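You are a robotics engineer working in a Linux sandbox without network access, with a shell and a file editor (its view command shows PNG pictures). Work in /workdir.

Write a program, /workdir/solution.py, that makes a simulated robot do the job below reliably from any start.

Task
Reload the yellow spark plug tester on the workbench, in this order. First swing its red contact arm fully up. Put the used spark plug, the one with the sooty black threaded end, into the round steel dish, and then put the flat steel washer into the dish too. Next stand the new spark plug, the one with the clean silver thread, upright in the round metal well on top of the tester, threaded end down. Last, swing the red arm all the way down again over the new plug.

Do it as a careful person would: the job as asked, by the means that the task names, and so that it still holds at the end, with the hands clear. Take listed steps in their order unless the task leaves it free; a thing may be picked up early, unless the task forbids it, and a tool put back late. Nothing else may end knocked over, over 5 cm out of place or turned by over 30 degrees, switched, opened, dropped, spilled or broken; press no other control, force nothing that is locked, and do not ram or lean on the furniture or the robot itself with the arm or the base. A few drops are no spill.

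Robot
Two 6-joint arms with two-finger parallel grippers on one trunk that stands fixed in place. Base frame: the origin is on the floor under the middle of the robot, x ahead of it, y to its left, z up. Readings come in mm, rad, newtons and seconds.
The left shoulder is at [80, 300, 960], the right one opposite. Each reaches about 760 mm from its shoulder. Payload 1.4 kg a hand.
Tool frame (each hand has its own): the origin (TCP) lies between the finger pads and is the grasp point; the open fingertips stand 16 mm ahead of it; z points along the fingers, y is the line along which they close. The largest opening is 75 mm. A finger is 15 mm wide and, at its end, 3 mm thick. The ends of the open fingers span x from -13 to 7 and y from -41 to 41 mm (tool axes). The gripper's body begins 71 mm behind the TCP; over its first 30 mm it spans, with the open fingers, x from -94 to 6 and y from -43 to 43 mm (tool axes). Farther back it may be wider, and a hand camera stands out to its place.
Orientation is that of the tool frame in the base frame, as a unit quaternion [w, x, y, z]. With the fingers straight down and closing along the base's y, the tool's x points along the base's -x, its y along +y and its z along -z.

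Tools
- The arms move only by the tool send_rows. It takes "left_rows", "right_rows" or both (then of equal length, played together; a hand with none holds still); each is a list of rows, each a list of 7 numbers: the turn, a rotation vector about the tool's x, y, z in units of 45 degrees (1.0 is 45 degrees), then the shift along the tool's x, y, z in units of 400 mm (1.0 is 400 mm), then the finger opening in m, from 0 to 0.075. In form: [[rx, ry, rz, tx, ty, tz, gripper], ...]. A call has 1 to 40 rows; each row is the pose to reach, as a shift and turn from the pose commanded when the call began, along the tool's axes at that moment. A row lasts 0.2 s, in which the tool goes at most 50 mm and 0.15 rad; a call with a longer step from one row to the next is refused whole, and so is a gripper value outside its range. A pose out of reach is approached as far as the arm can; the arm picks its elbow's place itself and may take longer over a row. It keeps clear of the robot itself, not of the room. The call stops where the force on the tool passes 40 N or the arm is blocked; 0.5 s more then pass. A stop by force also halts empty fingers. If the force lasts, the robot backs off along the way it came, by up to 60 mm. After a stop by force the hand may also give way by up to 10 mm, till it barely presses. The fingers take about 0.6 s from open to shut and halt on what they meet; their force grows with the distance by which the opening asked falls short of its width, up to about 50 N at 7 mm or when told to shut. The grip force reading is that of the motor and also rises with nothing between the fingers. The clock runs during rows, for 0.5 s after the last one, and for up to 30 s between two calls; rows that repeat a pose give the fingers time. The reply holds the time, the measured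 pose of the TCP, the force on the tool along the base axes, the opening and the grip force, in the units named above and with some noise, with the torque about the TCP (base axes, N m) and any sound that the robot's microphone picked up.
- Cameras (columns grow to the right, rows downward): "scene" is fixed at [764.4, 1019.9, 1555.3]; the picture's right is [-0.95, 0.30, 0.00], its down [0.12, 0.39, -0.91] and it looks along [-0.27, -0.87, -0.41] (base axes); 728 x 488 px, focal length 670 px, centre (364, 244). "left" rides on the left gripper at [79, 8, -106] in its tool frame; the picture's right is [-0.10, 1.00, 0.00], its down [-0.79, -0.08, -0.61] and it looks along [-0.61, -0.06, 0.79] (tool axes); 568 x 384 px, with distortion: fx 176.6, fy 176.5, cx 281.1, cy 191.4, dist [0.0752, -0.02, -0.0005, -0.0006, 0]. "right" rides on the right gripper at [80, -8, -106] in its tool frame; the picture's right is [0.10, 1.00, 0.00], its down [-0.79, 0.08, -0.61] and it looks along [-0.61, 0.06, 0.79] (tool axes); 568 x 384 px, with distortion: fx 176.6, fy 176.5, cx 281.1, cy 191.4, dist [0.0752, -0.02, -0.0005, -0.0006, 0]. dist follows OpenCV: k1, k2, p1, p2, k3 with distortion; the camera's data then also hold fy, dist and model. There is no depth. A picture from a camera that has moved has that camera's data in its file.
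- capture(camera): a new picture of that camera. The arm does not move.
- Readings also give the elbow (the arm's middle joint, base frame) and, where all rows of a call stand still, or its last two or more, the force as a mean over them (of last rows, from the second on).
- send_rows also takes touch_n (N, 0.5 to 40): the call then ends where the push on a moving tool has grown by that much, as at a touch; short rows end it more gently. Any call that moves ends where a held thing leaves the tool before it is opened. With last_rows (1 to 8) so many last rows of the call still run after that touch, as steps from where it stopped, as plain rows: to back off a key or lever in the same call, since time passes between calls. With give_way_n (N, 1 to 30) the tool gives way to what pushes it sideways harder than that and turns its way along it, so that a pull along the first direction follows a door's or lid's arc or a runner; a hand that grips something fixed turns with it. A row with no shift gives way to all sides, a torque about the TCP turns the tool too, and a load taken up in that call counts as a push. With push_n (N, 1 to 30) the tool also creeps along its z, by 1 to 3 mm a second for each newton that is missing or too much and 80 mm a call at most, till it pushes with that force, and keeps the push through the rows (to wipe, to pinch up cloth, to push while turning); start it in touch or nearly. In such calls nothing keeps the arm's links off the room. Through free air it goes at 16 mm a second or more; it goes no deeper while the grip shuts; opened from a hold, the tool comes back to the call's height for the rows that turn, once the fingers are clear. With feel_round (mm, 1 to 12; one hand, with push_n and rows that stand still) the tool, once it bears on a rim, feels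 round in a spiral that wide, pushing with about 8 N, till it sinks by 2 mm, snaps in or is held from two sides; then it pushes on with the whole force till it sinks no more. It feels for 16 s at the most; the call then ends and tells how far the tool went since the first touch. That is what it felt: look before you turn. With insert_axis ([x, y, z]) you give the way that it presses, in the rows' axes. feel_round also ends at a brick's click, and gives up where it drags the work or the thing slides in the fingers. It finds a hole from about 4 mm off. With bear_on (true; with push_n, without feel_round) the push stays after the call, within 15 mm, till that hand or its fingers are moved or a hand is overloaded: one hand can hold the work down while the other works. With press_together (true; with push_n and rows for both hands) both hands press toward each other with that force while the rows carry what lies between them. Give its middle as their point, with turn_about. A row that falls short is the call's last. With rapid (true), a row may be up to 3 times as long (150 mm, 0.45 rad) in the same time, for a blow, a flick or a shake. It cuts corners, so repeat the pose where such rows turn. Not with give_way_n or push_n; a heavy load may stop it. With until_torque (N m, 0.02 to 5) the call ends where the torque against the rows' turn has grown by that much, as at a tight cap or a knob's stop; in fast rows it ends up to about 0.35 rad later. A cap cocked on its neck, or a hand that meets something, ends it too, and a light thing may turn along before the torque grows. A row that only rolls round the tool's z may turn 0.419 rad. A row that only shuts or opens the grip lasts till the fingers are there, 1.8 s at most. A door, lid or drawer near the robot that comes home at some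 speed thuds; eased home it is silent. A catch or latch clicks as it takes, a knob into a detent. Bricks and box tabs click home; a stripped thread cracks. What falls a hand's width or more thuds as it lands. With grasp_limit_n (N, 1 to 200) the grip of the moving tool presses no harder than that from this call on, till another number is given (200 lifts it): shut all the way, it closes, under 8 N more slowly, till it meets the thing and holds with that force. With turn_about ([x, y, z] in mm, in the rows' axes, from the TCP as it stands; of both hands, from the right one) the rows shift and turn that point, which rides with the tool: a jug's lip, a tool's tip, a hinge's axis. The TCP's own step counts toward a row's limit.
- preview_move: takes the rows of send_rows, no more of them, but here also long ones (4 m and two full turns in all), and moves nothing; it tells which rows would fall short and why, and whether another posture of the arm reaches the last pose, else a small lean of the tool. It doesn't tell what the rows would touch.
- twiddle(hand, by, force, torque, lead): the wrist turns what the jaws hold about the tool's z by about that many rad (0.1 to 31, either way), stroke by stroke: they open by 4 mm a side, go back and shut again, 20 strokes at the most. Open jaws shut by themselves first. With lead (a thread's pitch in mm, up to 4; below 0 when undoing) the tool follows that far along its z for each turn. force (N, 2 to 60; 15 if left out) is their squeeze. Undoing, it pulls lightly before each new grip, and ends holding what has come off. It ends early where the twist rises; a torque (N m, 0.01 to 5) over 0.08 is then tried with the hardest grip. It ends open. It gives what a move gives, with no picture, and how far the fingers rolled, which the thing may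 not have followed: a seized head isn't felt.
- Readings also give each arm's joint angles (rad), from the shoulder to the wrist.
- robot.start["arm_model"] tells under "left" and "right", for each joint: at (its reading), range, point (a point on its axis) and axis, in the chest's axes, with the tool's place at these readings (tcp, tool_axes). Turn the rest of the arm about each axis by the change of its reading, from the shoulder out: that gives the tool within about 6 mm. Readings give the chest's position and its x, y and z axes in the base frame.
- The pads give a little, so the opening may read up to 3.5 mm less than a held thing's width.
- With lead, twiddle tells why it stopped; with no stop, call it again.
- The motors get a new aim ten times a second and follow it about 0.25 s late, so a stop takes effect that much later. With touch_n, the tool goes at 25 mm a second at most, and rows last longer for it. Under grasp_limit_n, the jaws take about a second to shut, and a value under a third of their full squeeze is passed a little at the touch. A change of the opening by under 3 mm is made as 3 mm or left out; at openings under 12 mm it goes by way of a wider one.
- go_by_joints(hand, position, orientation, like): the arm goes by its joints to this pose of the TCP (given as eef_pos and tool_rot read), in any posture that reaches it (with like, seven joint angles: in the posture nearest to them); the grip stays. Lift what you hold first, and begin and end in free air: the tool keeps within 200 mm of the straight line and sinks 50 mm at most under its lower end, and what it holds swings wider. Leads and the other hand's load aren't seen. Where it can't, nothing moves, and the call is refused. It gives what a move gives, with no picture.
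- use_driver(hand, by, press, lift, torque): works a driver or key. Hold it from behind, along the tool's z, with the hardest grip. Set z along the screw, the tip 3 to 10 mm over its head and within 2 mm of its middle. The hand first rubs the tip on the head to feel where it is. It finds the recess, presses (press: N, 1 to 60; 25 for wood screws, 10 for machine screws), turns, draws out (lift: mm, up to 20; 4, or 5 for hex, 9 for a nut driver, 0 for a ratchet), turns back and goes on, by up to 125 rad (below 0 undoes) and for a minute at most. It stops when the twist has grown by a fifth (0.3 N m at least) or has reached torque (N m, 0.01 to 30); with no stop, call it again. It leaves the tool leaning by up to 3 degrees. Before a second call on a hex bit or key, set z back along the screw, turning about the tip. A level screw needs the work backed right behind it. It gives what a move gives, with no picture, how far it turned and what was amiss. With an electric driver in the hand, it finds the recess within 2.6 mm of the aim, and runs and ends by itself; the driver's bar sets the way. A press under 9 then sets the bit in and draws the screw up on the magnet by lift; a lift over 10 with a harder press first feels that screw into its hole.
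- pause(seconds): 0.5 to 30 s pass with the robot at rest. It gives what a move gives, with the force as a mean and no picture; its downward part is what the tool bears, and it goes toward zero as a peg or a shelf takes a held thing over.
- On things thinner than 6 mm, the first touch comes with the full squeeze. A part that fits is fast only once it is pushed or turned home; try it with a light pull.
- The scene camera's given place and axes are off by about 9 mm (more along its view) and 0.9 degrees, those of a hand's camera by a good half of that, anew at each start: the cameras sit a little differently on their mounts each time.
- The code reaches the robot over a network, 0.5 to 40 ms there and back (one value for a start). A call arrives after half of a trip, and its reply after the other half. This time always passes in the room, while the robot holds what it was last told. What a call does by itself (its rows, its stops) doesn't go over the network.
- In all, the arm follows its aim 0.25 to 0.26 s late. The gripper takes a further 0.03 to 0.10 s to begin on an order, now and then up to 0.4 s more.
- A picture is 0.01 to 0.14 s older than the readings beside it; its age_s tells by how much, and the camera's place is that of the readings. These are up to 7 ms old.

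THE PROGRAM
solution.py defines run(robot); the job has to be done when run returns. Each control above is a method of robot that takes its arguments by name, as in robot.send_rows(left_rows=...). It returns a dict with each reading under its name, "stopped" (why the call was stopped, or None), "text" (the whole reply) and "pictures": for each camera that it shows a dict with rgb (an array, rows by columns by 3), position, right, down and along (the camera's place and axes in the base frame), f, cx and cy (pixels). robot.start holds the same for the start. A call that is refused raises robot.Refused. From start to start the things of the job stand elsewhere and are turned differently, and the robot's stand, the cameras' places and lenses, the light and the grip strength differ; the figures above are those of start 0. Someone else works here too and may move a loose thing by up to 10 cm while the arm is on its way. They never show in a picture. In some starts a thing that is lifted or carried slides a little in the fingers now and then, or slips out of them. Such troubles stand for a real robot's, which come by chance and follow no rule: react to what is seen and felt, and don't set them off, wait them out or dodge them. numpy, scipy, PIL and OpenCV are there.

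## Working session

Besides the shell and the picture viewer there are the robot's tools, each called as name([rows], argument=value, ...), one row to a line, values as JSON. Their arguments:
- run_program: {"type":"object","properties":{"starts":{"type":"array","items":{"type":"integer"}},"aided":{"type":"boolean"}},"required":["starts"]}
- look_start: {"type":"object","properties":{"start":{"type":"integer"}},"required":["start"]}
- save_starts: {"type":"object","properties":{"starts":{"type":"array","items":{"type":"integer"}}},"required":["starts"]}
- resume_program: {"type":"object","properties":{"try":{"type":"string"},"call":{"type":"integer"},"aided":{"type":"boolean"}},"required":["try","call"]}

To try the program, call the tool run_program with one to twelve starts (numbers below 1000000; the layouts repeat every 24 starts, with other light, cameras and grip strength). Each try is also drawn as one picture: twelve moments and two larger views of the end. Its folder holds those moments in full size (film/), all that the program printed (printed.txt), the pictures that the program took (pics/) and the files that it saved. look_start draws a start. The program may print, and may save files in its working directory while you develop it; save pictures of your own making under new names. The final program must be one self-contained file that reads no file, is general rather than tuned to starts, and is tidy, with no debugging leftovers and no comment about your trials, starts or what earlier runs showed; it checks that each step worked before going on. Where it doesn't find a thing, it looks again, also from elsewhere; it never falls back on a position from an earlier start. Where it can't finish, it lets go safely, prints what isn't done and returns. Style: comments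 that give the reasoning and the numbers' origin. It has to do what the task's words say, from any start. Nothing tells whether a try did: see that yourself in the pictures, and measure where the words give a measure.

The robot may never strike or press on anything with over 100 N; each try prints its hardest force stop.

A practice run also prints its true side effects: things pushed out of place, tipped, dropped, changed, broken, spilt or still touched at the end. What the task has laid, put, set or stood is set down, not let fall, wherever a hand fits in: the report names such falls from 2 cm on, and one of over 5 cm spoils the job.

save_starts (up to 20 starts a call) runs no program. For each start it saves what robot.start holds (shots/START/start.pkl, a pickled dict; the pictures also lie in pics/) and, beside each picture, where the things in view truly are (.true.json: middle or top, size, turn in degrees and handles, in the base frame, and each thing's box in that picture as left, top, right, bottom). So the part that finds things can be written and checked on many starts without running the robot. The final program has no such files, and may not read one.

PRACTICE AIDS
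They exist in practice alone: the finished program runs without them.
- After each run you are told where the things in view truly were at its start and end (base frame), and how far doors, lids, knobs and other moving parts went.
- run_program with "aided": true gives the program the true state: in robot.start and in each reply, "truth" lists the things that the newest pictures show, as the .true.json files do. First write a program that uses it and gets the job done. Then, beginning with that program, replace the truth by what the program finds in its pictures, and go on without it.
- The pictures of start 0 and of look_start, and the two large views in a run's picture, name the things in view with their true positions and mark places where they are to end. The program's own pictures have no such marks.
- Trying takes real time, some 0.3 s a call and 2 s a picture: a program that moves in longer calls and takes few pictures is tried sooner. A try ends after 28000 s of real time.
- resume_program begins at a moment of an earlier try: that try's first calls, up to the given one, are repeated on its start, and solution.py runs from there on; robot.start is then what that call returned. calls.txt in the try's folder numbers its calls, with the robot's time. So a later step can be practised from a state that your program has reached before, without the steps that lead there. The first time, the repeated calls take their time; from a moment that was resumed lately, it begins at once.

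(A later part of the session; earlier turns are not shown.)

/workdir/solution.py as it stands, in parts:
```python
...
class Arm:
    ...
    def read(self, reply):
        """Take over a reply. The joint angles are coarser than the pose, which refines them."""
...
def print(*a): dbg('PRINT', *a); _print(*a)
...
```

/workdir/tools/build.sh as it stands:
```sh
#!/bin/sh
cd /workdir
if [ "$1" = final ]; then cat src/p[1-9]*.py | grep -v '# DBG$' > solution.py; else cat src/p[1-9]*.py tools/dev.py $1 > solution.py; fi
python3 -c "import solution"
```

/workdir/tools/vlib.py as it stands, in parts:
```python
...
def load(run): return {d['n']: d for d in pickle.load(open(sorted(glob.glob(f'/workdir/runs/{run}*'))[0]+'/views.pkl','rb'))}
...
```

run_program(starts=[202,203,204,205,206,207,208,209,210,211,212,213], aided=true)

```text
start 202: the program ran to its end; ended at 342 s after 160 calls; force stops 0; side effects: none; picture: runs/034_start202/film.png
truly, at the start (base frame, mm): tester contact arm middle [571.0, -15.0, 1035.0], turned to -4.0 degrees (shut 0.0, open 110.0); sooty spark plug middle [571.0, 40.0, 970.0], turned -180.0 degrees; parts dish middle [593.0, -262.0, 921.0], turned 93.0 degrees; washer middle [468.0, -170.0, 901.0], turned 120.0 degrees; new spark plug middle [596.0, 200.0, 910.0], turned 90.0 degrees; tester well top [571.0, -15.0, 959.0], turned 150.0 degrees; cleaner start key middle [634.0, 395.0, 944.0], slid to -0.0 (shut 0.0, open 2.0); bench grinder switch middle [685.0, -360.0, 928.0], turned to -7.0 degrees (shut -7.0, open 7.0); test key middle [598.0, 50.0, 960.0], slid to -0.0 (shut 0.0, open 2.0); spark plug tester middle [580.0, 20.0, 968.0], turned -120.0 degrees; ultrasonic cleaner middle [723.0, 450.0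, 975.0], turned -90.0 degrees; right workbench drawer middle [647.0, -29.0, 778.0], slid to 0.0 (shut 0.0, open 415.0); cleaner lid middle [719.0, 450.0, 1054.0], turned to -0.0 degrees (shut 0.0, open 105.0); bench grinder wheels middle [760.0, -360.0, 1025.0], turned to 0.0 degrees (shut 0.0, open 180.0)
truly, at the end (base frame, mm): tester contact arm middle [572.0, -15.0, 1036.0], turned to -2.1 degrees (shut 0.0, open 110.0); sooty spark plug middle [581.0, -288.0, 924.0], turned 104.0 degrees; parts dish middle [593.0, -262.0, 921.0], turned 93.0 degrees; new spark plug middle [572.0, -15.0, 993.0], turned 80.0 degrees; tester well top [572.0, -15.0, 959.0], turned 150.0 degrees; cleaner start key middle [634.0, 395.0, 944.0], slid to -0.0 (shut 0.0, open 2.0); bench grinder switch middle [685.0, -360.0, 928.0], turned to -7.0 degrees (shut -7.0, open 7.0); test key middle [598.0, 51.0, 960.0], slid to -0.0 (shut 0.0, open 2.0); cleaner lid middle [719.0, 450.0, 1054.0], turned to -0.0 degrees (shut 0.0, open 105.0); spark plug tester middle [581.0, 20.0, 968.0], turned -120.0 degrees; ultrasonic cleaner middle [723.0, 450.0, 975.0], turned -90.0 degrees
truly, parts that move: tester contact arm turns from 0 (shut) to 110 (open) degrees: -4 at the start, -4 to 110 on the way, -2.1 at the end; cleaner start key slides from 0 (shut) to 2 (open) mm: -0 at the start, -0 to -0 on the way, -0 at the end; bench grinder switch turns from -7 (shut) to 7 (open) degrees: -7 at the start, -7 to -7 on the way, -7 at the end; test key slides from 0 (shut) to 2 (open) mm: -0 at the start, -0 to -0 on the way, -0 at the end; right workbench drawer slides from 0 (shut) to 415 (open) mm: 0 at the start, 0 to 0 on the way, 0 at the end; cleaner lid turns from 0 (shut) to 105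 (open) degrees: -0 at the start, -0 to -0 on the way, -0 at the end; bench grinder wheels turns from 0 (shut) to 180 (open) degrees: 0 at the start, 0 to 0 on the way, 0 at the end
The tester is reloaded.

start 203: the program ran to its end; ended at 414 s after 189 calls; force stops 0; side effects: none; picture: runs/034_start203/film.png
truly, at the start (base frame, mm): tester contact arm middle [571.0, -65.0, 1035.0], turned to -4.0 degrees (shut 0.0, open 110.0); sooty spark plug middle [571.0, -10.0, 970.0], turned -180.0 degrees; parts dish middle [549.0, -278.0, 921.0], turned 1.0 degrees; washer middle [531.0, -151.0, 901.0], turned -118.0 degrees; new spark plug middle [596.0, 150.0, 910.0], turned 90.0 degrees; tester well top [571.0, -65.0, 959.0], turned 150.0 degrees; cleaner start key middle [634.0, 345.0, 944.0], slid to -0.0 (shut 0.0, open 2.0); ultrasonic cleaner middle [723.0, 400.0, 975.0], turned -90.0 degrees; sanding block middle [540.0, 620.0, 915.0], turned -100.0 degrees; test key middle [598.0, 0.0, 960.0], slid to -0.0 (shut 0.0, open 2.0); cleaner lid middle [719.0, 400.0, 1054.0], turned to -0.0 degrees (shut 0.0, open 105.0); spark plug tester middle [580.0, -30.0, 968.0], turned -120.0 degrees; bench grinder switch middle [685.0, -410.0, 928.0], turned to -7.0 degrees (shut -7.0, open 7.0); right workbench drawer middle [647.0, -79.0, 778.0], slid to 0.0 (shut 0.0, open 415.0)
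truly, at the end (base frame, mm): tester contact arm middle [572.0, -66.0, 1036.0], turned to -2.1 degrees (shut 0.0, open 110.0); sooty spark plug middle [542.0, -303.0, 924.0], turned 93.0 degrees; parts dish middle [549.0, -278.0, 921.0], turned 1.0 degrees; washer middle [513.0, -269.0, 915.0], turned -167.0 degrees; new spark plug middle [573.0, -66.0, 993.0], turned 49.0 degrees; tester well top [572.0, -66.0, 959.0], turned 151.0 degrees; cleaner start key middle [634.0, 345.0, 944.0], slid to -0.0 (shut 0.0, open 2.0); bench grinder switch middle [685.0, -410.0, 928.0], turned to -7.0 degrees (shut -7.0, open 7.0); sanding block middle [540.0, 620.0, 915.0], turned -100.0 degrees; spark plug tester middle [581.0, -31.0, 968.0], turned -119.0 degrees; cleaner lid middle [719.0, 400.0, 1054.0], turned to -0.0 degrees (shut 0.0, open 105.0); bench grinder wheels middle [760.0, -410.0, 1025.0], turned to 0.0 degrees (shut 0.0, open 180.0); test key middle [598.0, 0.0, 960.0], slid to -0.0 (shut 0.0, open 2.0); ultrasonic cleaner middle [723.0, 400.0, 975.0], turned -90.0 degrees
truly, parts that move: tester contact arm turns from 0 (shut) to 110 (open) degrees: -4 at the start, -4 to 110 on the way, -2.1 at the end; cleaner start key slides from 0 (shut) to 2 (open) mm: -0 at the start, -0 to -0 on the way, -0 at the end; test key slides from 0 (shut) to 2 (open) mm: -0 at the start, -0 to -0 on the way, -0 at the end; cleaner lid turns from 0 (shut) to 105 (open) degrees: -0 at the start, -0 to -0 on the way, -0 at the end; bench grinder switch turns from -7 (shut) to 7 (open) degrees: -7 at the start, -7 to -7 on the way, -7 at the end; right workbench drawer slides from 0 (shut) to 415 (open) mm: 0 at the start, 0 to 0 on the way, 0 at the end; bench grinder wheels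 turns from 0 (shut) to 180 (open) degrees: 0 at the start, 0 to 0 on the way, 0 at the end
Trying to stand the new plug in the well: the new plug slipped out of the fingers.
Trying to stand the new plug in the well: the new plug slipped out of the fingers.
The tester is reloaded.

start 204: the program ran to its end; ended at 345 s after 162 calls; force stops 0; side effects: none; picture: runs/034_start204/film.png
truly, at the start (base frame, mm): tester contact arm middle [571.0, 35.0, 1035.0], turned to -4.0 degrees (shut 0.0, open 110.0); sooty spark plug middle [571.0, 90.0, 970.0], turned -180.0 degrees; parts dish middle [542.0, -137.0, 921.0], turned 1.0 degrees; washer middle [490.0, -50.0, 901.0], turned -180.0 degrees; new spark plug middle [596.0, 250.0, 910.0], turned 90.0 degrees; tester well top [571.0, 35.0, 959.0], turned 150.0 degrees; cleaner start key middle [634.0, 445.0, 944.0], slid to -0.0 (shut 0.0, open 2.0); bench grinder switch middle [685.0, -310.0, 928.0], turned to -7.0 degrees (shut -7.0, open 7.0); test key middle [598.0, 100.0, 960.0], slid to -0.0 (shut 0.0, open 2.0); spark plug tester middle [580.0, 70.0, 968.0], turned -120.0 degrees; bench grinder wheels middle [760.0, -310.0, 1025.0], turned to 0.0 degrees (shut 0.0, open 180.0); ultrasonic cleaner middle [723.0, 500.0, 975.0], turned -90.0 degrees; right workbench drawer middle [647.0, 21.0, 778.0], slid to 0.0 (shut 0.0, open 415.0); cleaner lid middle [719.0, 500.0, 1054.0], turned to -0.0 degrees (shut 0.0, open 105.0); oil measuring cup middle [800.0, 130.0, 943.0], turned 180.0 degrees; sanding block middle [540.0, 720.0, 915.0], turned -100.0 degrees
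truly, at the end (base frame, mm): tester contact arm middle [571.0, 35.0, 1036.0], turned to -2.0 degrees (shut 0.0, open 110.0); sooty spark plug middle [525.0, -165.0, 924.0], turned 99.0 degrees; parts dish middle [542.0, -137.0, 921.0], turned 1.0 degrees; washer middle [515.0, -115.0, 915.0], turned -171.0 degrees; new spark plug middle [572.0, 35.0, 994.0], turned 100.0 degrees; tester well top [571.0, 35.0, 959.0], turned 150.0 degrees; bench grinder switch middle [685.0, -310.0, 928.0], turned to -7.0 degrees (shut -7.0, open 7.0); cleaner start key middle [634.0, 445.0, 944.0], slid to -0.0 (shut 0.0, open 2.0); test key middle [598.0, 100.0, 960.0], slid to -0.0 (shut 0.0, open 2.0); spark plug tester middle [580.0, 70.0, 968.0], turned -120.0 degrees; bench grinder wheels middle [760.0, -310.0, 1025.0], turned to 0.0 degrees (shut 0.0, open 180.0); cleaner lid middle [719.0, 500.0, 1054.0], turned to -0.0 degrees (shut 0.0, open 105.0)
truly, parts that move: tester contact arm turns from 0 (shut) to 110 (open) degrees: -4 at the start, -4 to 110 on the way, -2 at the end; cleaner start key slides from 0 (shut) to 2 (open) mm: -0 at the start, -0 to -0 on the way, -0 at the end; bench grinder switch turns from -7 (shut) to 7 (open) degrees: -7 at the start, -7 to -7 on the way, -7 at the end; test key slides from 0 (shut) to 2 (open) mm: -0 at the start, -0 to -0 on the way, -0 at the end; bench grinder wheels turns from 0 (shut) to 180 (open) degrees: 0 at the start, 0 to 0 on the way, 0 at the end; right workbench drawer slides from 0 (shut) to 415 (open) mm: 0 at the start, 0 to 0 on the way, 0 at the end; cleaner lid turns from 0 (shut) to 105 (open) degrees: -0 at the start, -0 to -0 on the way, -0 at the end
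The tester is reloaded.

start 205: the program ran to its end; ended at 441 s after 204 calls; force stops 0; side effects: none; picture: runs/034_start205/film.png
truly, at the start (base frame, mm): tester contact arm middle [571.0, -15.0, 1035.0], turned to -4.0 degrees (shut 0.0, open 110.0); sooty spark plug middle [571.0, 40.0, 970.0], turned -180.0 degrees; parts dish middle [610.0, -305.0, 921.0], turned -8.0 degrees; washer middle [616.0, -97.0, 901.0], turned 60.0 degrees; new spark plug middle [596.0, 200.0, 910.0], turned 90.0 degrees; tester well top [571.0, -15.0, 959.0], turned 150.0 degrees; cleaner start key middle [634.0, 395.0, 944.0], slid to -0.0 (shut 0.0, open 2.0); bench grinder switch middle [685.0, -360.0, 928.0], turned to -7.0 degrees (shut -7.0, open 7.0); test key middle [598.0, 50.0, 960.0], slid to -0.0 (shut 0.0, open 2.0); spark plug tester middle [580.0, 20.0, 968.0], turned -120.0 degrees; ultrasonic cleaner middle [723.0, 450.0, 975.0], turned -90.0 degrees; right workbench drawer middle [647.0, -29.0, 778.0], slid to 0.0 (shut 0.0, open 415.0); cleaner lid middle [719.0, 450.0, 1054.0], turned to -0.0 degrees (shut 0.0, open 105.0); bench grinder wheels middle [760.0, -360.0, 1025.0], turned to 0.0 degrees (shut 0.0, open 180.0); sanding block middle [540.0, 670.0, 915.0], turned -100.0 degrees
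truly, at the end (base frame, mm): tester contact arm middle [573.0, -16.0, 1036.0], turned to -2.2 degrees (shut 0.0, open 110.0); sooty spark plug middle [602.0, -325.0, 924.0], turned -119.0 degrees; parts dish middle [610.0, -305.0, 921.0], turned -8.0 degrees; washer middle [602.0, -281.0, 915.0], turned 45.0 degrees; new spark plug middle [573.0, -16.0, 993.0], turned 99.0 degrees; tester well top [573.0, -16.0, 959.0], turned 151.0 degrees; cleaner start key middle [634.0, 395.0, 944.0], slid to -0.0 (shut 0.0, open 2.0); bench grinder switch middle [685.0, -360.0, 928.0], turned to -7.0 degrees (shut -7.0, open 7.0); test key middle [598.0, 50.0, 960.0], slid to -0.0 (shut 0.0, open 2.0); spark plug tester middle [581.0, 20.0, 968.0], turned -119.0 degrees; cleaner lid middle [719.0, 450.0, 1054.0], turned to -0.0 degrees (shut 0.0, open 105.0); bench grinder wheels middle [760.0, -360.0, 1025.0], turned to 0.0 degrees (shut 0.0, open 180.0); ultrasonic cleaner middle [723.0, 450.0, 975.0], turned -90.0 degrees
truly, parts that move: tester contact arm turns from 0 (shut) to 110 (open) degrees: -4 at the start, -4 to 110 on the way, -2.2 at the end; cleaner start key slides from 0 (shut) to 2 (open) mm: -0 at the start, -0 to -0 on the way, -0 at the end; bench grinder switch turns from -7 (shut) to 7 (open) degrees: -7 at the start, -7 to -7 on the way, -7 at the end; test key slides from 0 (shut) to 2 (open) mm: -0 at the start, -0 to -0 on the way, -0 at the end; right workbench drawer slides from 0 (shut) to 415 (open) mm: 0 at the start, 0 to 0 on the way, 0 at the end; cleaner lid turns from 0 (shut) to 105 (open) degrees: -0 at the start, -0 to -0 on the way, -0 at the end; bench grinder wheels turns from 0 (shut) to 180 (open) degrees: 0 at the start, 0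 to 0 on the way, 0 at the end
Trying to put the used plug into the dish: the used plug slipped out of the fingers.
The tester is reloaded.

start 206: the program ran to its end; ended at 377 s after 183 calls; force stops 0; side effects: none; picture: runs/034_start206/film.png
truly, at the start (base frame, mm): tester contact arm middle [571.0, 35.0, 1035.0], turned to -4.0 degrees (shut 0.0, open 110.0); sooty spark plug middle [571.0, 90.0, 970.0], turned -180.0 degrees; parts dish middle [584.0, -192.0, 921.0], turned 40.0 degrees; washer middle [462.0, 45.0, 901.0], turned 38.0 degrees; new spark plug middle [596.0, 250.0, 910.0], turned 90.0 degrees; tester well top [571.0, 35.0, 959.0], turned 150.0 degrees; cleaner start key middle [634.0, 445.0, 944.0], slid to -0.0 (shut 0.0, open 2.0); bench grinder switch middle [685.0, -310.0, 928.0], turned to -7.0 degrees (shut -7.0, open 7.0); test key middle [598.0, 100.0, 960.0], slid to -0.0 (shut 0.0, open 2.0); spark plug tester middle [580.0, 70.0, 968.0], turned -120.0 degrees; bench grinder wheels middle [760.0, -310.0, 1025.0], turned to 0.0 degrees (shut 0.0, open 180.0); ultrasonic cleaner middle [723.0, 500.0, 975.0], turned -90.0 degrees; right workbench drawer middle [647.0, 21.0, 778.0], slid to 0.0 (shut 0.0, open 415.0); cleaner lid middle [719.0, 500.0, 1054.0], turned to -0.0 degrees (shut 0.0, open 105.0); oil measuring cup middle [800.0, 130.0, 943.0], turned 180.0 degrees; sanding block middle [540.0, 720.0, 915.0], turned -100.0 degrees
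truly, at the end (base frame, mm): tester contact arm middle [572.0, 34.0, 1036.0], turned to -2.0 degrees (shut 0.0, open 110.0); sooty spark plug middle [567.0, -214.0, 924.0], turned 93.0 degrees; parts dish middle [584.0, -192.0, 921.0], turned 41.0 degrees; washer middle [574.0, -168.0, 915.0], turned 29.0 degrees; new spark plug middle [573.0, 34.0, 994.0], turned 133.0 degrees; tester well top [572.0, 34.0, 959.0], turned 150.0 degrees; cleaner start key middle [634.0, 445.0, 944.0], slid to -0.0 (shut 0.0, open 2.0); test key middle [598.0, 100.0, 960.0], slid to -0.0 (shut 0.0, open 2.0); spark plug tester middle [581.0, 70.0, 968.0], turned -120.0 degrees; bench grinder switch middle [685.0, -310.0, 928.0], turned to -7.0 degrees (shut -7.0, open 7.0); cleaner lid middle [719.0, 500.0, 1054.0], turned to -0.0 degrees (shut 0.0, open 105.0); ultrasonic cleaner middle [723.0, 500.0, 975.0], turned -90.0 degrees; bench grinder wheels middle [760.0, -310.0, 1025.0], turned to 0.0 degrees (shut 0.0, open 180.0)
truly, parts that move: tester contact arm turns from 0 (shut) to 110 (open) degrees: -4 at the start, -4 to 110 on the way, -2 at the end; cleaner start key slides from 0 (shut) to 2 (open) mm: -0 at the start, -0 to -0 on the way, -0 at the end; bench grinder switch turns from -7 (shut) to 7 (open) degrees: -7 at the start, -7 to -7 on the way, -7 at the end; test key slides from 0 (shut) to 2 (open) mm: -0 at the start, -0 to -0 on the way, -0 at the end; bench grinder wheels turns from 0 (shut) to 180 (open) degrees: 0 at the start, 0 to 0 on the way, 0 at the end; right workbench drawer slides from 0 (shut) to 415 (open) mm: 0 at the start, 0 to 0 on the way, 0 at the end; cleaner lid turns from 0 (shut) to 105 (open) degrees: -0 at the start, -0 to -0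 on the way, -0 at the end
Trying to stand the new plug in the well: the new plug slipped out of the fingers.
The tester is reloaded.

start 207: the program ran to its end; ended at 346 s after 160 calls; force stops 0; side effects: none; picture: runs/034_start207/film.png
truly, at the start (base frame, mm): tester contact arm middle [571.0, -15.0, 1035.0], turned to -4.0 degrees (shut 0.0, open 110.0); sooty spark plug middle [571.0, 40.0, 970.0], turned -180.0 degrees; parts dish middle [551.0, -283.0, 921.0], turned 94.0 degrees; washer middle [462.0, -121.0, 901.0], turned 16.0 degrees; new spark plug middle [596.0, 200.0, 910.0], turned 90.0 degrees; tester well top [571.0, -15.0, 959.0], turned 150.0 degrees; cleaner start key middle [634.0, 395.0, 944.0], slid to -0.0 (shut 0.0, open 2.0); test key middle [598.0, 50.0, 960.0], slid to -0.0 (shut 0.0, open 2.0); spark plug tester middle [580.0, 20.0, 968.0], turned -120.0 degrees; ultrasonic cleaner middle [723.0, 450.0, 975.0], turned -90.0 degrees; cleaner lid middle [719.0, 450.0, 1054.0], turned to -0.0 degrees (shut 0.0, open 105.0); sanding block middle [540.0, 670.0, 915.0], turned -100.0 degrees; right workbench drawer middle [647.0, -29.0, 778.0], slid to 0.0 (shut 0.0, open 415.0)
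truly, at the end (base frame, mm): tester contact arm middle [572.0, -16.0, 1036.0], turned to -1.9 degrees (shut 0.0, open 110.0); sooty spark plug middle [536.0, -307.0, 924.0], turned 103.0 degrees; parts dish middle [551.0, -283.0, 921.0], turned 94.0 degrees; washer middle [514.0, -271.0, 915.0], turned -6.0 degrees; new spark plug middle [573.0, -16.0, 994.0], turned 100.0 degrees; tester well top [572.0, -16.0, 959.0], turned 151.0 degrees; cleaner start key middle [634.0, 395.0, 944.0], slid to -0.0 (shut 0.0, open 2.0); bench grinder switch middle [685.0, -360.0, 928.0], turned to -7.0 degrees (shut -7.0, open 7.0); test key middle [598.0, 50.0, 960.0], slid to -0.0 (shut 0.0, open 2.0); cleaner lid middle [719.0, 450.0, 1054.0], turned to -0.0 degrees (shut 0.0, open 105.0); spark plug tester middle [581.0, 19.0, 968.0], turned -119.0 degrees; bench grinder wheels middle [760.0, -360.0, 1025.0], turned to 0.0 degrees (shut 0.0, open 180.0); ultrasonic cleaner middle [723.0, 450.0, 975.0], turned -90.0 degrees
truly, parts that move: tester contact arm turns from 0 (shut) to 110 (open) degrees: -4 at the start, -4 to 110 on the way, -1.9 at the end; cleaner start key slides from 0 (shut) to 2 (open) mm: -0 at the start, -0 to -0 on the way, -0 at the end; test key slides from 0 (shut) to 2 (open) mm: -0 at the start, -0 to -0 on the way, -0 at the end; cleaner lid turns from 0 (shut) to 105 (open) degrees: -0 at the start, -0 to -0 on the way, -0 at the end; right workbench drawer slides from 0 (shut) to 415 (open) mm: 0 at the start, 0 to 0 on the way, 0 at the end; bench grinder switch turns from -7 (shut) to 7 (open) degrees: -7 at the start, -7 to -7 on the way, -7 at the end; bench grinder wheels turns from 0 (shut) to 180 (open) degrees: 0 at the start, 0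 to 0 on the way, 0 at the end
The tester is reloaded.

start 208: the program ran to its end; ended at 344 s after 159 calls; force stops 0; side effects: none; picture: runs/034_start208/film.png
truly, at the start (base frame, mm): tester contact arm middle [571.0, 35.0, 1035.0], turned to -4.0 degrees (shut 0.0, open 110.0); sooty spark plug middle [571.0, 90.0, 970.0], turned -180.0 degrees; parts dish middle [534.0, -222.0, 921.0], turned 138.0 degrees; washer middle [459.0, -45.0, 901.0], turned 0.0 degrees; new spark plug middle [596.0, 250.0, 910.0], turned 90.0 degrees; tester well top [571.0, 35.0, 959.0], turned 150.0 degrees; cleaner start key middle [634.0, 445.0, 944.0], slid to -0.0 (shut 0.0, open 2.0); test key middle [598.0, 100.0, 960.0], slid to -0.0 (shut 0.0, open 2.0); spark plug tester middle [580.0, 70.0, 968.0], turned -120.0 degrees; ultrasonic cleaner middle [723.0, 500.0, 975.0], turned -90.0 degrees; right workbench drawer middle [647.0, 21.0, 778.0], slid to 0.0 (shut 0.0, open 415.0); cleaner lid middle [719.0, 500.0, 1054.0], turned to -0.0 degrees (shut 0.0, open 105.0); oil measuring cup middle [800.0, 130.0, 943.0], turned 180.0 degrees; sanding block middle [540.0, 720.0, 915.0], turned -100.0 degrees
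truly, at the end (base frame, mm): tester contact arm middle [572.0, 35.0, 1036.0], turned to -2.2 degrees (shut 0.0, open 110.0); sooty spark plug middle [522.0, -249.0, 924.0], turned 104.0 degrees; parts dish middle [534.0, -222.0, 921.0], turned 138.0 degrees; washer middle [502.0, -216.0, 915.0], turned -48.0 degrees; new spark plug middle [572.0, 35.0, 993.0], turned 104.0 degrees; tester well top [572.0, 35.0, 959.0], turned 150.0 degrees; bench grinder switch middle [685.0, -310.0, 928.0], turned to -7.0 degrees (shut -7.0, open 7.0); test key middle [598.0, 100.0, 960.0], slid to -0.0 (shut 0.0, open 2.0); cleaner start key middle [634.0, 445.0, 944.0], slid to -0.0 (shut 0.0, open 2.0); spark plug tester middle [581.0, 70.0, 968.0], turned -120.0 degrees; bench grinder wheels middle [760.0, -310.0, 1025.0], turned to 0.0 degrees (shut 0.0, open 180.0)
truly, parts that move: tester contact arm turns from 0 (shut) to 110 (open) degrees: -4 at the start, -4 to 110 on the way, -2.2 at the end; cleaner start key slides from 0 (shut) to 2 (open) mm: -0 at the start, -0 to -0 on the way, -0 at the end; test key slides from 0 (shut) to 2 (open) mm: -0 at the start, -0 to -0 on the way, -0 at the end; right workbench drawer slides from 0 (shut) to 415 (open) mm: 0 at the start, 0 to 0 on the way, 0 at the end; cleaner lid turns from 0 (shut) to 105 (open) degrees: -0 at the start, -0 to -0 on the way, -0 at the end; bench grinder switch turns from -7 (shut) to 7 (open) degrees: -7 at the start, -7 to -7 on the way, -7 at the end; bench grinder wheels turns from 0 (shut) to 180 (open) degrees: 0 at the start, 0 to 0 on the way, 0 at the end
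The tester is reloaded.

start 209: the program ran to its end; ended at 342 s after 159 calls; force stops 0; side effects: none; picture: runs/034_start209/film.png
truly, at the start (base frame, mm): tester contact arm middle [571.0, -15.0, 1035.0], turned to -4.0 degrees (shut 0.0, open 110.0); sooty spark plug middle [571.0, 40.0, 970.0], turned -180.0 degrees; parts dish middle [542.0, -214.0, 921.0], turned 82.0 degrees; washer middle [553.0, -102.0, 901.0], turned -110.0 degrees; new spark plug middle [596.0, 200.0, 910.0], turned 90.0 degrees; tester well top [571.0, -15.0, 959.0], turned 150.0 degrees; cleaner start key middle [634.0, 395.0, 944.0], slid to -0.0 (shut 0.0, open 2.0); test key middle [598.0, 50.0, 960.0], slid to -0.0 (shut 0.0, open 2.0); spark plug tester middle [580.0, 20.0, 968.0], turned -120.0 degrees; ultrasonic cleaner middle [723.0, 450.0, 975.0], turned -90.0 degrees; bench grinder switch middle [685.0, -360.0, 928.0], turned to -7.0 degrees (shut -7.0, open 7.0); cleaner lid middle [719.0, 450.0, 1054.0], turned to -0.0 degrees (shut 0.0, open 105.0); sanding block middle [540.0, 670.0, 915.0], turned -100.0 degrees; right workbench drawer middle [647.0, -29.0, 778.0], slid to 0.0 (shut 0.0, open 415.0)
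truly, at the end (base frame, mm): tester contact arm middle [571.0, -16.0, 1036.0], turned to -1.9 degrees (shut 0.0, open 110.0); sooty spark plug middle [528.0, -241.0, 924.0], turned 99.0 degrees; parts dish middle [542.0, -214.0, 921.0], turned 82.0 degrees; washer middle [512.0, -205.0, 915.0], turned -126.0 degrees; new spark plug middle [572.0, -15.0, 994.0], turned 103.0 degrees; tester well top [572.0, -16.0, 959.0], turned 150.0 degrees; cleaner start key middle [634.0, 395.0, 944.0], slid to -0.0 (shut 0.0, open 2.0); bench grinder switch middle [685.0, -360.0, 928.0], turned to -7.0 degrees (shut -7.0, open 7.0); test key middle [598.0, 50.0, 960.0], slid to -0.0 (shut 0.0, open 2.0); spark plug tester middle [580.0, 20.0, 968.0], turned -120.0 degrees; cleaner lid middle [719.0, 450.0, 1054.0], turned to -0.0 degrees (shut 0.0, open 105.0); bench grinder wheels middle [760.0, -360.0, 1025.0], turned to 0.0 degrees (shut 0.0, open 180.0); ultrasonic cleaner middle [723.0, 450.0, 975.0], turned -90.0 degrees
truly, parts that move: tester contact arm turns from 0 (shut) to 110 (open) degrees: -4 at the start, -4 to 110 on the way, -1.9 at the end; cleaner start key slides from 0 (shut) to 2 (open) mm: -0 at the start, -0 to -0 on the way, -0 at the end; test key slides from 0 (shut) to 2 (open) mm: -0 at the start, -0 to -0 on the way, -0 at the end; bench grinder switch turns from -7 (shut) to 7 (open) degrees: -7 at the start, -7 to -7 on the way, -7 at the end; cleaner lid turns from 0 (shut) to 105 (open) degrees: -0 at the start, -0 to -0 on the way, -0 at the end; right workbench drawer slides from 0 (shut) to 415 (open) mm: 0 at the start, 0 to 0 on the way, 0 at the end; bench grinder wheels turns from 0 (shut) to 180 (open) degrees: 0 at the start,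 0 to 0 on the way, 0 at the end
The tester is reloaded.

start 210: the program ran to its end; ended at 334 s after 154 calls; force stops 0; side effects: none; picture: runs/034_start210/film.png
truly, at the start (base frame, mm): tester contact arm middle [621.0, 35.0, 1035.0], turned to -4.0 degrees (shut 0.0, open 110.0); sooty spark plug middle [621.0, 90.0, 970.0], turned -180.0 degrees; parts dish middle [562.0, -118.0, 921.0], turned 7.0 degrees; washer middle [514.0, 1.0, 901.0], turned 94.0 degrees; new spark plug middle [646.0, 250.0, 910.0], turned 90.0 degrees; tester well top [621.0, 35.0, 959.0], turned 150.0 degrees; cleaner start key middle [684.0, 445.0, 944.0], slid to -0.0 (shut 0.0, open 2.0); test key middle [648.0, 100.0, 960.0], slid to -0.0 (shut 0.0, open 2.0); spark plug tester middle [630.0, 70.0, 968.0], turned -120.0 degrees; bench grinder switch middle [735.0, -310.0, 928.0], turned to -7.0 degrees (shut -7.0, open 7.0); right workbench drawer middle [697.0, 21.0, 778.0], slid to 0.0 (shut 0.0, open 415.0); ultrasonic cleaner middle [773.0, 500.0, 975.0], turned -90.0 degrees; bench grinder wheels middle [810.0, -310.0, 1025.0], turned to 0.0 degrees (shut 0.0, open 180.0)
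truly, at the end (base frame, mm): tester contact arm middle [622.0, 35.0, 1036.0], turned to -2.0 degrees (shut 0.0, open 110.0); sooty spark plug middle [551.0, -145.0, 924.0], turned 92.0 degrees; parts dish middle [562.0, -118.0, 921.0], turned 8.0 degrees; washer middle [542.0, -95.0, 915.0], turned 75.0 degrees; new spark plug middle [622.0, 35.0, 994.0], turned 78.0 degrees; tester well top [622.0, 35.0, 959.0], turned 150.0 degrees; cleaner start key middle [684.0, 445.0, 944.0], slid to -0.0 (shut 0.0, open 2.0); test key middle [648.0, 100.0, 960.0], slid to -0.0 (shut 0.0, open 2.0); spark plug tester middle [630.0, 70.0, 968.0], turned -120.0 degrees; bench grinder switch middle [735.0, -310.0, 928.0], turned to -7.0 degrees (shut -7.0, open 7.0)
truly, parts that move: tester contact arm turns from 0 (shut) to 110 (open) degrees: -4 at the start, -4 to 110 on the way, -2 at the end; cleaner start key slides from 0 (shut) to 2 (open) mm: -0 at the start, -0 to -0 on the way, -0 at the end; test key slides from 0 (shut) to 2 (open) mm: -0 at the start, -0 to -0 on the way, -0 at the end; bench grinder switch turns from -7 (shut) to 7 (open) degrees: -7 at the start, -7 to -7 on the way, -7 at the end; right workbench drawer slides from 0 (shut) to 415 (open) mm: 0 at the start, 0 to 0 on the way, 0 at the end; bench grinder wheels turns from 0 (shut) to 180 (open) degrees: 0 at the start, 0 to 0 on the way, 0 at the end; cleaner lid turns from 0 (shut) to 105 (open) degrees: -0 at the start, -0 to -0 on the way, -0 at the end
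The tester is reloaded.

start 211: the program ran to its end; ended at 338 s after 157 calls; force stops 0; side effects: none; picture: runs/034_start211/film.png
truly, at the start (base frame, mm): tester contact arm middle [621.0, -15.0, 1035.0], turned to -4.0 degrees (shut 0.0, open 110.0); sooty spark plug middle [621.0, 40.0, 970.0], turned -180.0 degrees; parts dish middle [618.0, -267.0, 921.0], turned -142.0 degrees; washer middle [597.0, -111.0, 901.0], turned 7.0 degrees; new spark plug middle [646.0, 200.0, 910.0], turned 90.0 degrees; tester well top [621.0, -15.0, 959.0], turned 150.0 degrees; cleaner start key middle [684.0, 395.0, 944.0], slid to -0.0 (shut 0.0, open 2.0); bench grinder switch middle [735.0, -360.0, 928.0], turned to -7.0 degrees (shut -7.0, open 7.0); test key middle [648.0, 50.0, 960.0], slid to -0.0 (shut 0.0, open 2.0); spark plug tester middle [630.0, 20.0, 968.0], turned -120.0 degrees; ultrasonic cleaner middle [773.0, 450.0, 975.0], turned -90.0 degrees; sanding block middle [590.0, 670.0, 915.0], turned -100.0 degrees; right workbench drawer middle [697.0, -29.0, 778.0], slid to 0.0 (shut 0.0, open 415.0); cleaner lid middle [769.0, 450.0, 1054.0], turned to -0.0 degrees (shut 0.0, open 105.0); bench grinder wheels middle [810.0, -360.0, 1025.0], turned to 0.0 degrees (shut 0.0, open 180.0)
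truly, at the end (base frame, mm): tester contact arm middle [621.0, -15.0, 1036.0], turned to -2.0 degrees (shut 0.0, open 110.0); sooty spark plug middle [601.0, -289.0, 924.0], turned 102.0 degrees; parts dish middle [618.0, -267.0, 921.0], turned -142.0 degrees; washer middle [585.0, -254.0, 915.0], turned -39.0 degrees; new spark plug middle [622.0, -15.0, 994.0], turned 73.0 degrees; tester well top [621.0, -15.0, 959.0], turned 150.0 degrees; cleaner start key middle [684.0, 395.0, 944.0], slid to -0.0 (shut 0.0, open 2.0); test key middle [648.0, 50.0, 960.0], slid to -0.0 (shut 0.0, open 2.0); sanding block middle [590.0, 670.0, 915.0], turned -100.0 degrees
truly, parts that move: tester contact arm turns from 0 (shut) to 110 (open) degrees: -4 at the start, -4 to 110 on the way, -2 at the end; cleaner start key slides from 0 (shut) to 2 (open) mm: -0 at the start, -0 to -0 on the way, -0 at the end; bench grinder switch turns from -7 (shut) to 7 (open) degrees: -7 at the start, -7 to -7 on the way, -7 at the end; test key slides from 0 (shut) to 2 (open) mm: -0 at the start, -0 to -0 on the way, -0 at the end; right workbench drawer slides from 0 (shut) to 415 (open) mm: 0 at the start, 0 to 0 on the way, 0 at the end; cleaner lid turns from 0 (shut) to 105 (open) degrees: -0 at the start, -0 to -0 on the way, -0 at the end; bench grinder wheels turns from 0 (shut) to 180 (open) degrees: 0 at the start, 0 to 0 on the way, 0 at the end
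The tester is reloaded.

start 212: the program ran to its end; ended at 340 s after 158 calls; force stops 0; side effects: none; picture: runs/034_start212/film.png
truly, at the start (base frame, mm): tester contact arm middle [571.0, -65.0, 1035.0], turned to -4.0 degrees (shut 0.0, open 110.0); sooty spark plug middle [571.0, -10.0, 970.0], turned -180.0 degrees; parts dish middle [534.0, -239.0, 921.0], turned 168.0 degrees; washer middle [470.0, -80.0, 901.0], turned 12.0 degrees; new spark plug middle [596.0, 150.0, 910.0], turned 90.0 degrees; tester well top [571.0, -65.0, 959.0], turned 150.0 degrees; cleaner start key middle [634.0, 345.0, 944.0], slid to -0.0 (shut 0.0, open 2.0); ultrasonic cleaner middle [723.0, 400.0, 975.0], turned -90.0 degrees; sanding block middle [540.0, 620.0, 915.0], turned -100.0 degrees; test key middle [598.0, 0.0, 960.0], slid to -0.0 (shut 0.0, open 2.0); cleaner lid middle [719.0, 400.0, 1054.0], turned to -0.0 degrees (shut 0.0, open 105.0); spark plug tester middle [580.0, -30.0, 968.0], turned -120.0 degrees; bench grinder switch middle [685.0, -410.0, 928.0], turned to -7.0 degrees (shut -7.0, open 7.0); right workbench drawer middle [647.0, -79.0, 778.0], slid to 0.0 (shut 0.0, open 415.0)
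truly, at the end (base frame, mm): tester contact arm middle [572.0, -65.0, 1036.0], turned to -2.0 degrees (shut 0.0, open 110.0); sooty spark plug middle [523.0, -266.0, 924.0], turned 104.0 degrees; parts dish middle [534.0, -239.0, 921.0], turned 168.0 degrees; washer middle [501.0, -230.0, 915.0], turned -38.0 degrees; new spark plug middle [572.0, -65.0, 994.0], turned 99.0 degrees; tester well top [572.0, -65.0, 959.0], turned 150.0 degrees; cleaner start key middle [634.0, 345.0, 944.0], slid to -0.0 (shut 0.0, open 2.0); bench grinder switch middle [685.0, -410.0, 928.0], turned to -7.0 degrees (shut -7.0, open 7.0); cleaner lid middle [719.0, 400.0, 1054.0], turned to -0.0 degrees (shut 0.0, open 105.0); spark plug tester middle [580.0, -30.0, 968.0], turned -120.0 degrees; ultrasonic cleaner middle [723.0, 400.0, 975.0], turned -90.0 degrees; test key middle [598.0, 0.0, 960.0], slid to -0.0 (shut 0.0, open 2.0)
truly, parts that move: tester contact arm turns from 0 (shut) to 110 (open) degrees: -4 at the start, -4 to 110 on the way, -2 at the end; cleaner start key slides from 0 (shut) to 2 (open) mm: -0 at the start, -0 to -0 on the way, -0 at the end; test key slides from 0 (shut) to 2 (open) mm: -0 at the start, -0 to -0 on the way, -0 at the end; cleaner lid turns from 0 (shut) to 105 (open) degrees: -0 at the start, -0 to -0 on the way, -0 at the end; bench grinder switch turns from -7 (shut) to 7 (open) degrees: -7 at the start, -7 to -7 on the way, -7 at the end; right workbench drawer slides from 0 (shut) to 415 (open) mm: 0 at the start, 0 to 0 on the way, 0 at the end; bench grinder wheels turns from 0 (shut) to 180 (open) degrees: 0 at the start, 0 to 0 on the way, 0 at the end
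The tester is reloaded.

start 213: the program ran to its end; ended at 346 s after 165 calls; force stops 0; side effects: none; picture: runs/034_start213/film.png
truly, at the start (base frame, mm): tester contact arm middle [571.0, 35.0, 1035.0], turned to -4.0 degrees (shut 0.0, open 110.0); sooty spark plug middle [571.0, 90.0, 970.0], turned -180.0 degrees; parts dish middle [567.0, -224.0, 921.0], turned 20.0 degrees; washer middle [460.0, -71.0, 901.0], turned 164.0 degrees; new spark plug middle [596.0, 250.0, 910.0], turned 90.0 degrees; tester well top [571.0, 35.0, 959.0], turned 150.0 degrees; cleaner start key middle [634.0, 445.0, 944.0], slid to -0.0 (shut 0.0, open 2.0); test key middle [598.0, 100.0, 960.0], slid to -0.0 (shut 0.0, open 2.0); spark plug tester middle [580.0, 70.0, 968.0], turned -120.0 degrees; bench grinder wheels middle [760.0, -310.0, 1025.0], turned to 0.0 degrees (shut 0.0, open 180.0); ultrasonic cleaner middle [723.0, 500.0, 975.0], turned -90.0 degrees; right workbench drawer middle [647.0, 21.0, 778.0], slid to 0.0 (shut 0.0, open 415.0); cleaner lid middle [719.0, 500.0, 1054.0], turned to -0.0 degrees (shut 0.0, open 105.0); oil measuring cup middle [800.0, 130.0, 943.0], turned 180.0 degrees; sanding block middle [540.0, 720.0, 915.0], turned -100.0 degrees
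truly, at the end (base frame, mm): tester contact arm middle [572.0, 34.0, 1036.0], turned to -1.9 degrees (shut 0.0, open 110.0); sooty spark plug middle [551.0, -245.0, 924.0], turned 87.0 degrees; parts dish middle [567.0, -224.0, 921.0], turned 21.0 degrees; new spark plug middle [572.0, 34.0, 994.0], turned 79.0 degrees; tester well top [572.0, 34.0, 959.0], turned 150.0 degrees; cleaner start key middle [634.0, 445.0, 944.0], slid to -0.0 (shut 0.0, open 2.0); test key middle [598.0, 100.0, 960.0], slid to -0.0 (shut 0.0, open 2.0); spark plug tester middle [580.0, 70.0, 968.0], turned -120.0 degrees; bench grinder switch middle [685.0, -310.0, 928.0], turned to -7.0 degrees (shut -7.0, open 7.0); cleaner lid middle [719.0, 500.0, 1054.0], turned to -0.0 degrees (shut 0.0, open 105.0); ultrasonic cleaner middle [723.0, 500.0, 975.0], turned -90.0 degrees
truly, parts that move: tester contact arm turns from 0 (shut) to 110 (open) degrees: -4 at the start, -4 to 110 on the way, -1.9 at the end; cleaner start key slides from 0 (shut) to 2 (open) mm: -0 at the start, -0 to -0 on the way, -0 at the end; test key slides from 0 (shut) to 2 (open) mm: -0 at the start, -0 to -0 on the way, -0 at the end; bench grinder wheels turns from 0 (shut) to 180 (open) degrees: 0 at the start, 0 to 0 on the way, 0 at the end; right workbench drawer slides from 0 (shut) to 415 (open) mm: 0 at the start, 0 to 0 on the way, 0 at the end; cleaner lid turns from 0 (shut) to 105 (open) degrees: -0 at the start, -0 to -0 on the way, -0 at the end; bench grinder switch turns from -7 (shut) to 7 (open) degrees: -7 at the start, -7 to -7 on the way, -7 at the end
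The tester is reloaded.
```

```bash
cd /workdir && python3 - <<'E'
import pickle,numpy as np
for s in (202,213):
    W=pickle.load(open(f'runs/034_start{s}/views.pkl','rb')); t=W[-1]['truth']
    print(s,'washer',t['washer']['centre'],'dish',t['parts dish']['centre'])
E
sh tools/build.sh final && cp solution.py final_b.py.bak && md5sum solution.py && wc -l solution.py && awk 'length>100' solution.py; grep -nE "dbg|LOG|DBG|imwrite|truth|open\(" solution.py; grep -nE "#.*(trial run|start [0-9]|earlier run|layout)" solution.py; python3 - <<'E'
import ast,re
src=open('/workdir/solution.py').read(); t=ast.parse(src)
names=[n.name for n in ast.walk(t) if isinstance(n,(ast.FunctionDef,ast.ClassDef))]+[x.id for n in t.body if isinstance(n,ast.Assign) for tg in n.targets for x in ast.walk(tg) if isinstance(x,ast.Name)]
print('unused',[n for n in set(names) if len(re.findall(r'\b'+n+r'\b',src))<2])
print('triple blank', len(re.findall(r'\n\n\n\n',src)))
E
sed -n 1,22p solution.py
```

```text
202 washer [567.0, -239.0, 915.0] dish [593.0, -262.0, 921.0]
213 washer [542.0, -201.0, 915.0] dish [567.0, -224.0, 921.0]
faf893f148fc19124f0c470442c11f76  solution.py
2059 solution.py
unused ['run']
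triple blank 0
"""Reload the spark plug tester.

The arms' readings are off by a centimetre and some degrees, while the plug's hexagon has about
1 mm of room in the well. So the tester, whose shape is known, serves as a calibration target:
each hand picture that shows it improves a model of that arm's errors, and the fingers in the
same pictures show how the camera sits on the hand. All places are given in the base frame as
tied to the tester, in mm and rad. Loose things are found anew right before they are taken.
"""
import copy

import cv2
import numpy as np
from scipy.spatial.transform import Rotation

DEG = np.pi / 180
EYE = np.eye(3)
UP = EYE[2]

# ---- Shapes of the things, measured in rectified pictures --------------------------------------
BENCH = 900.0               # height of the tester's foot; a deviation ends up in the arms' models
# Tester frame: origin under its middle, x along the case towards the well, y towards the post.
CASE = np.array([70.0, 55.0, 30.0])         # half sizes
```

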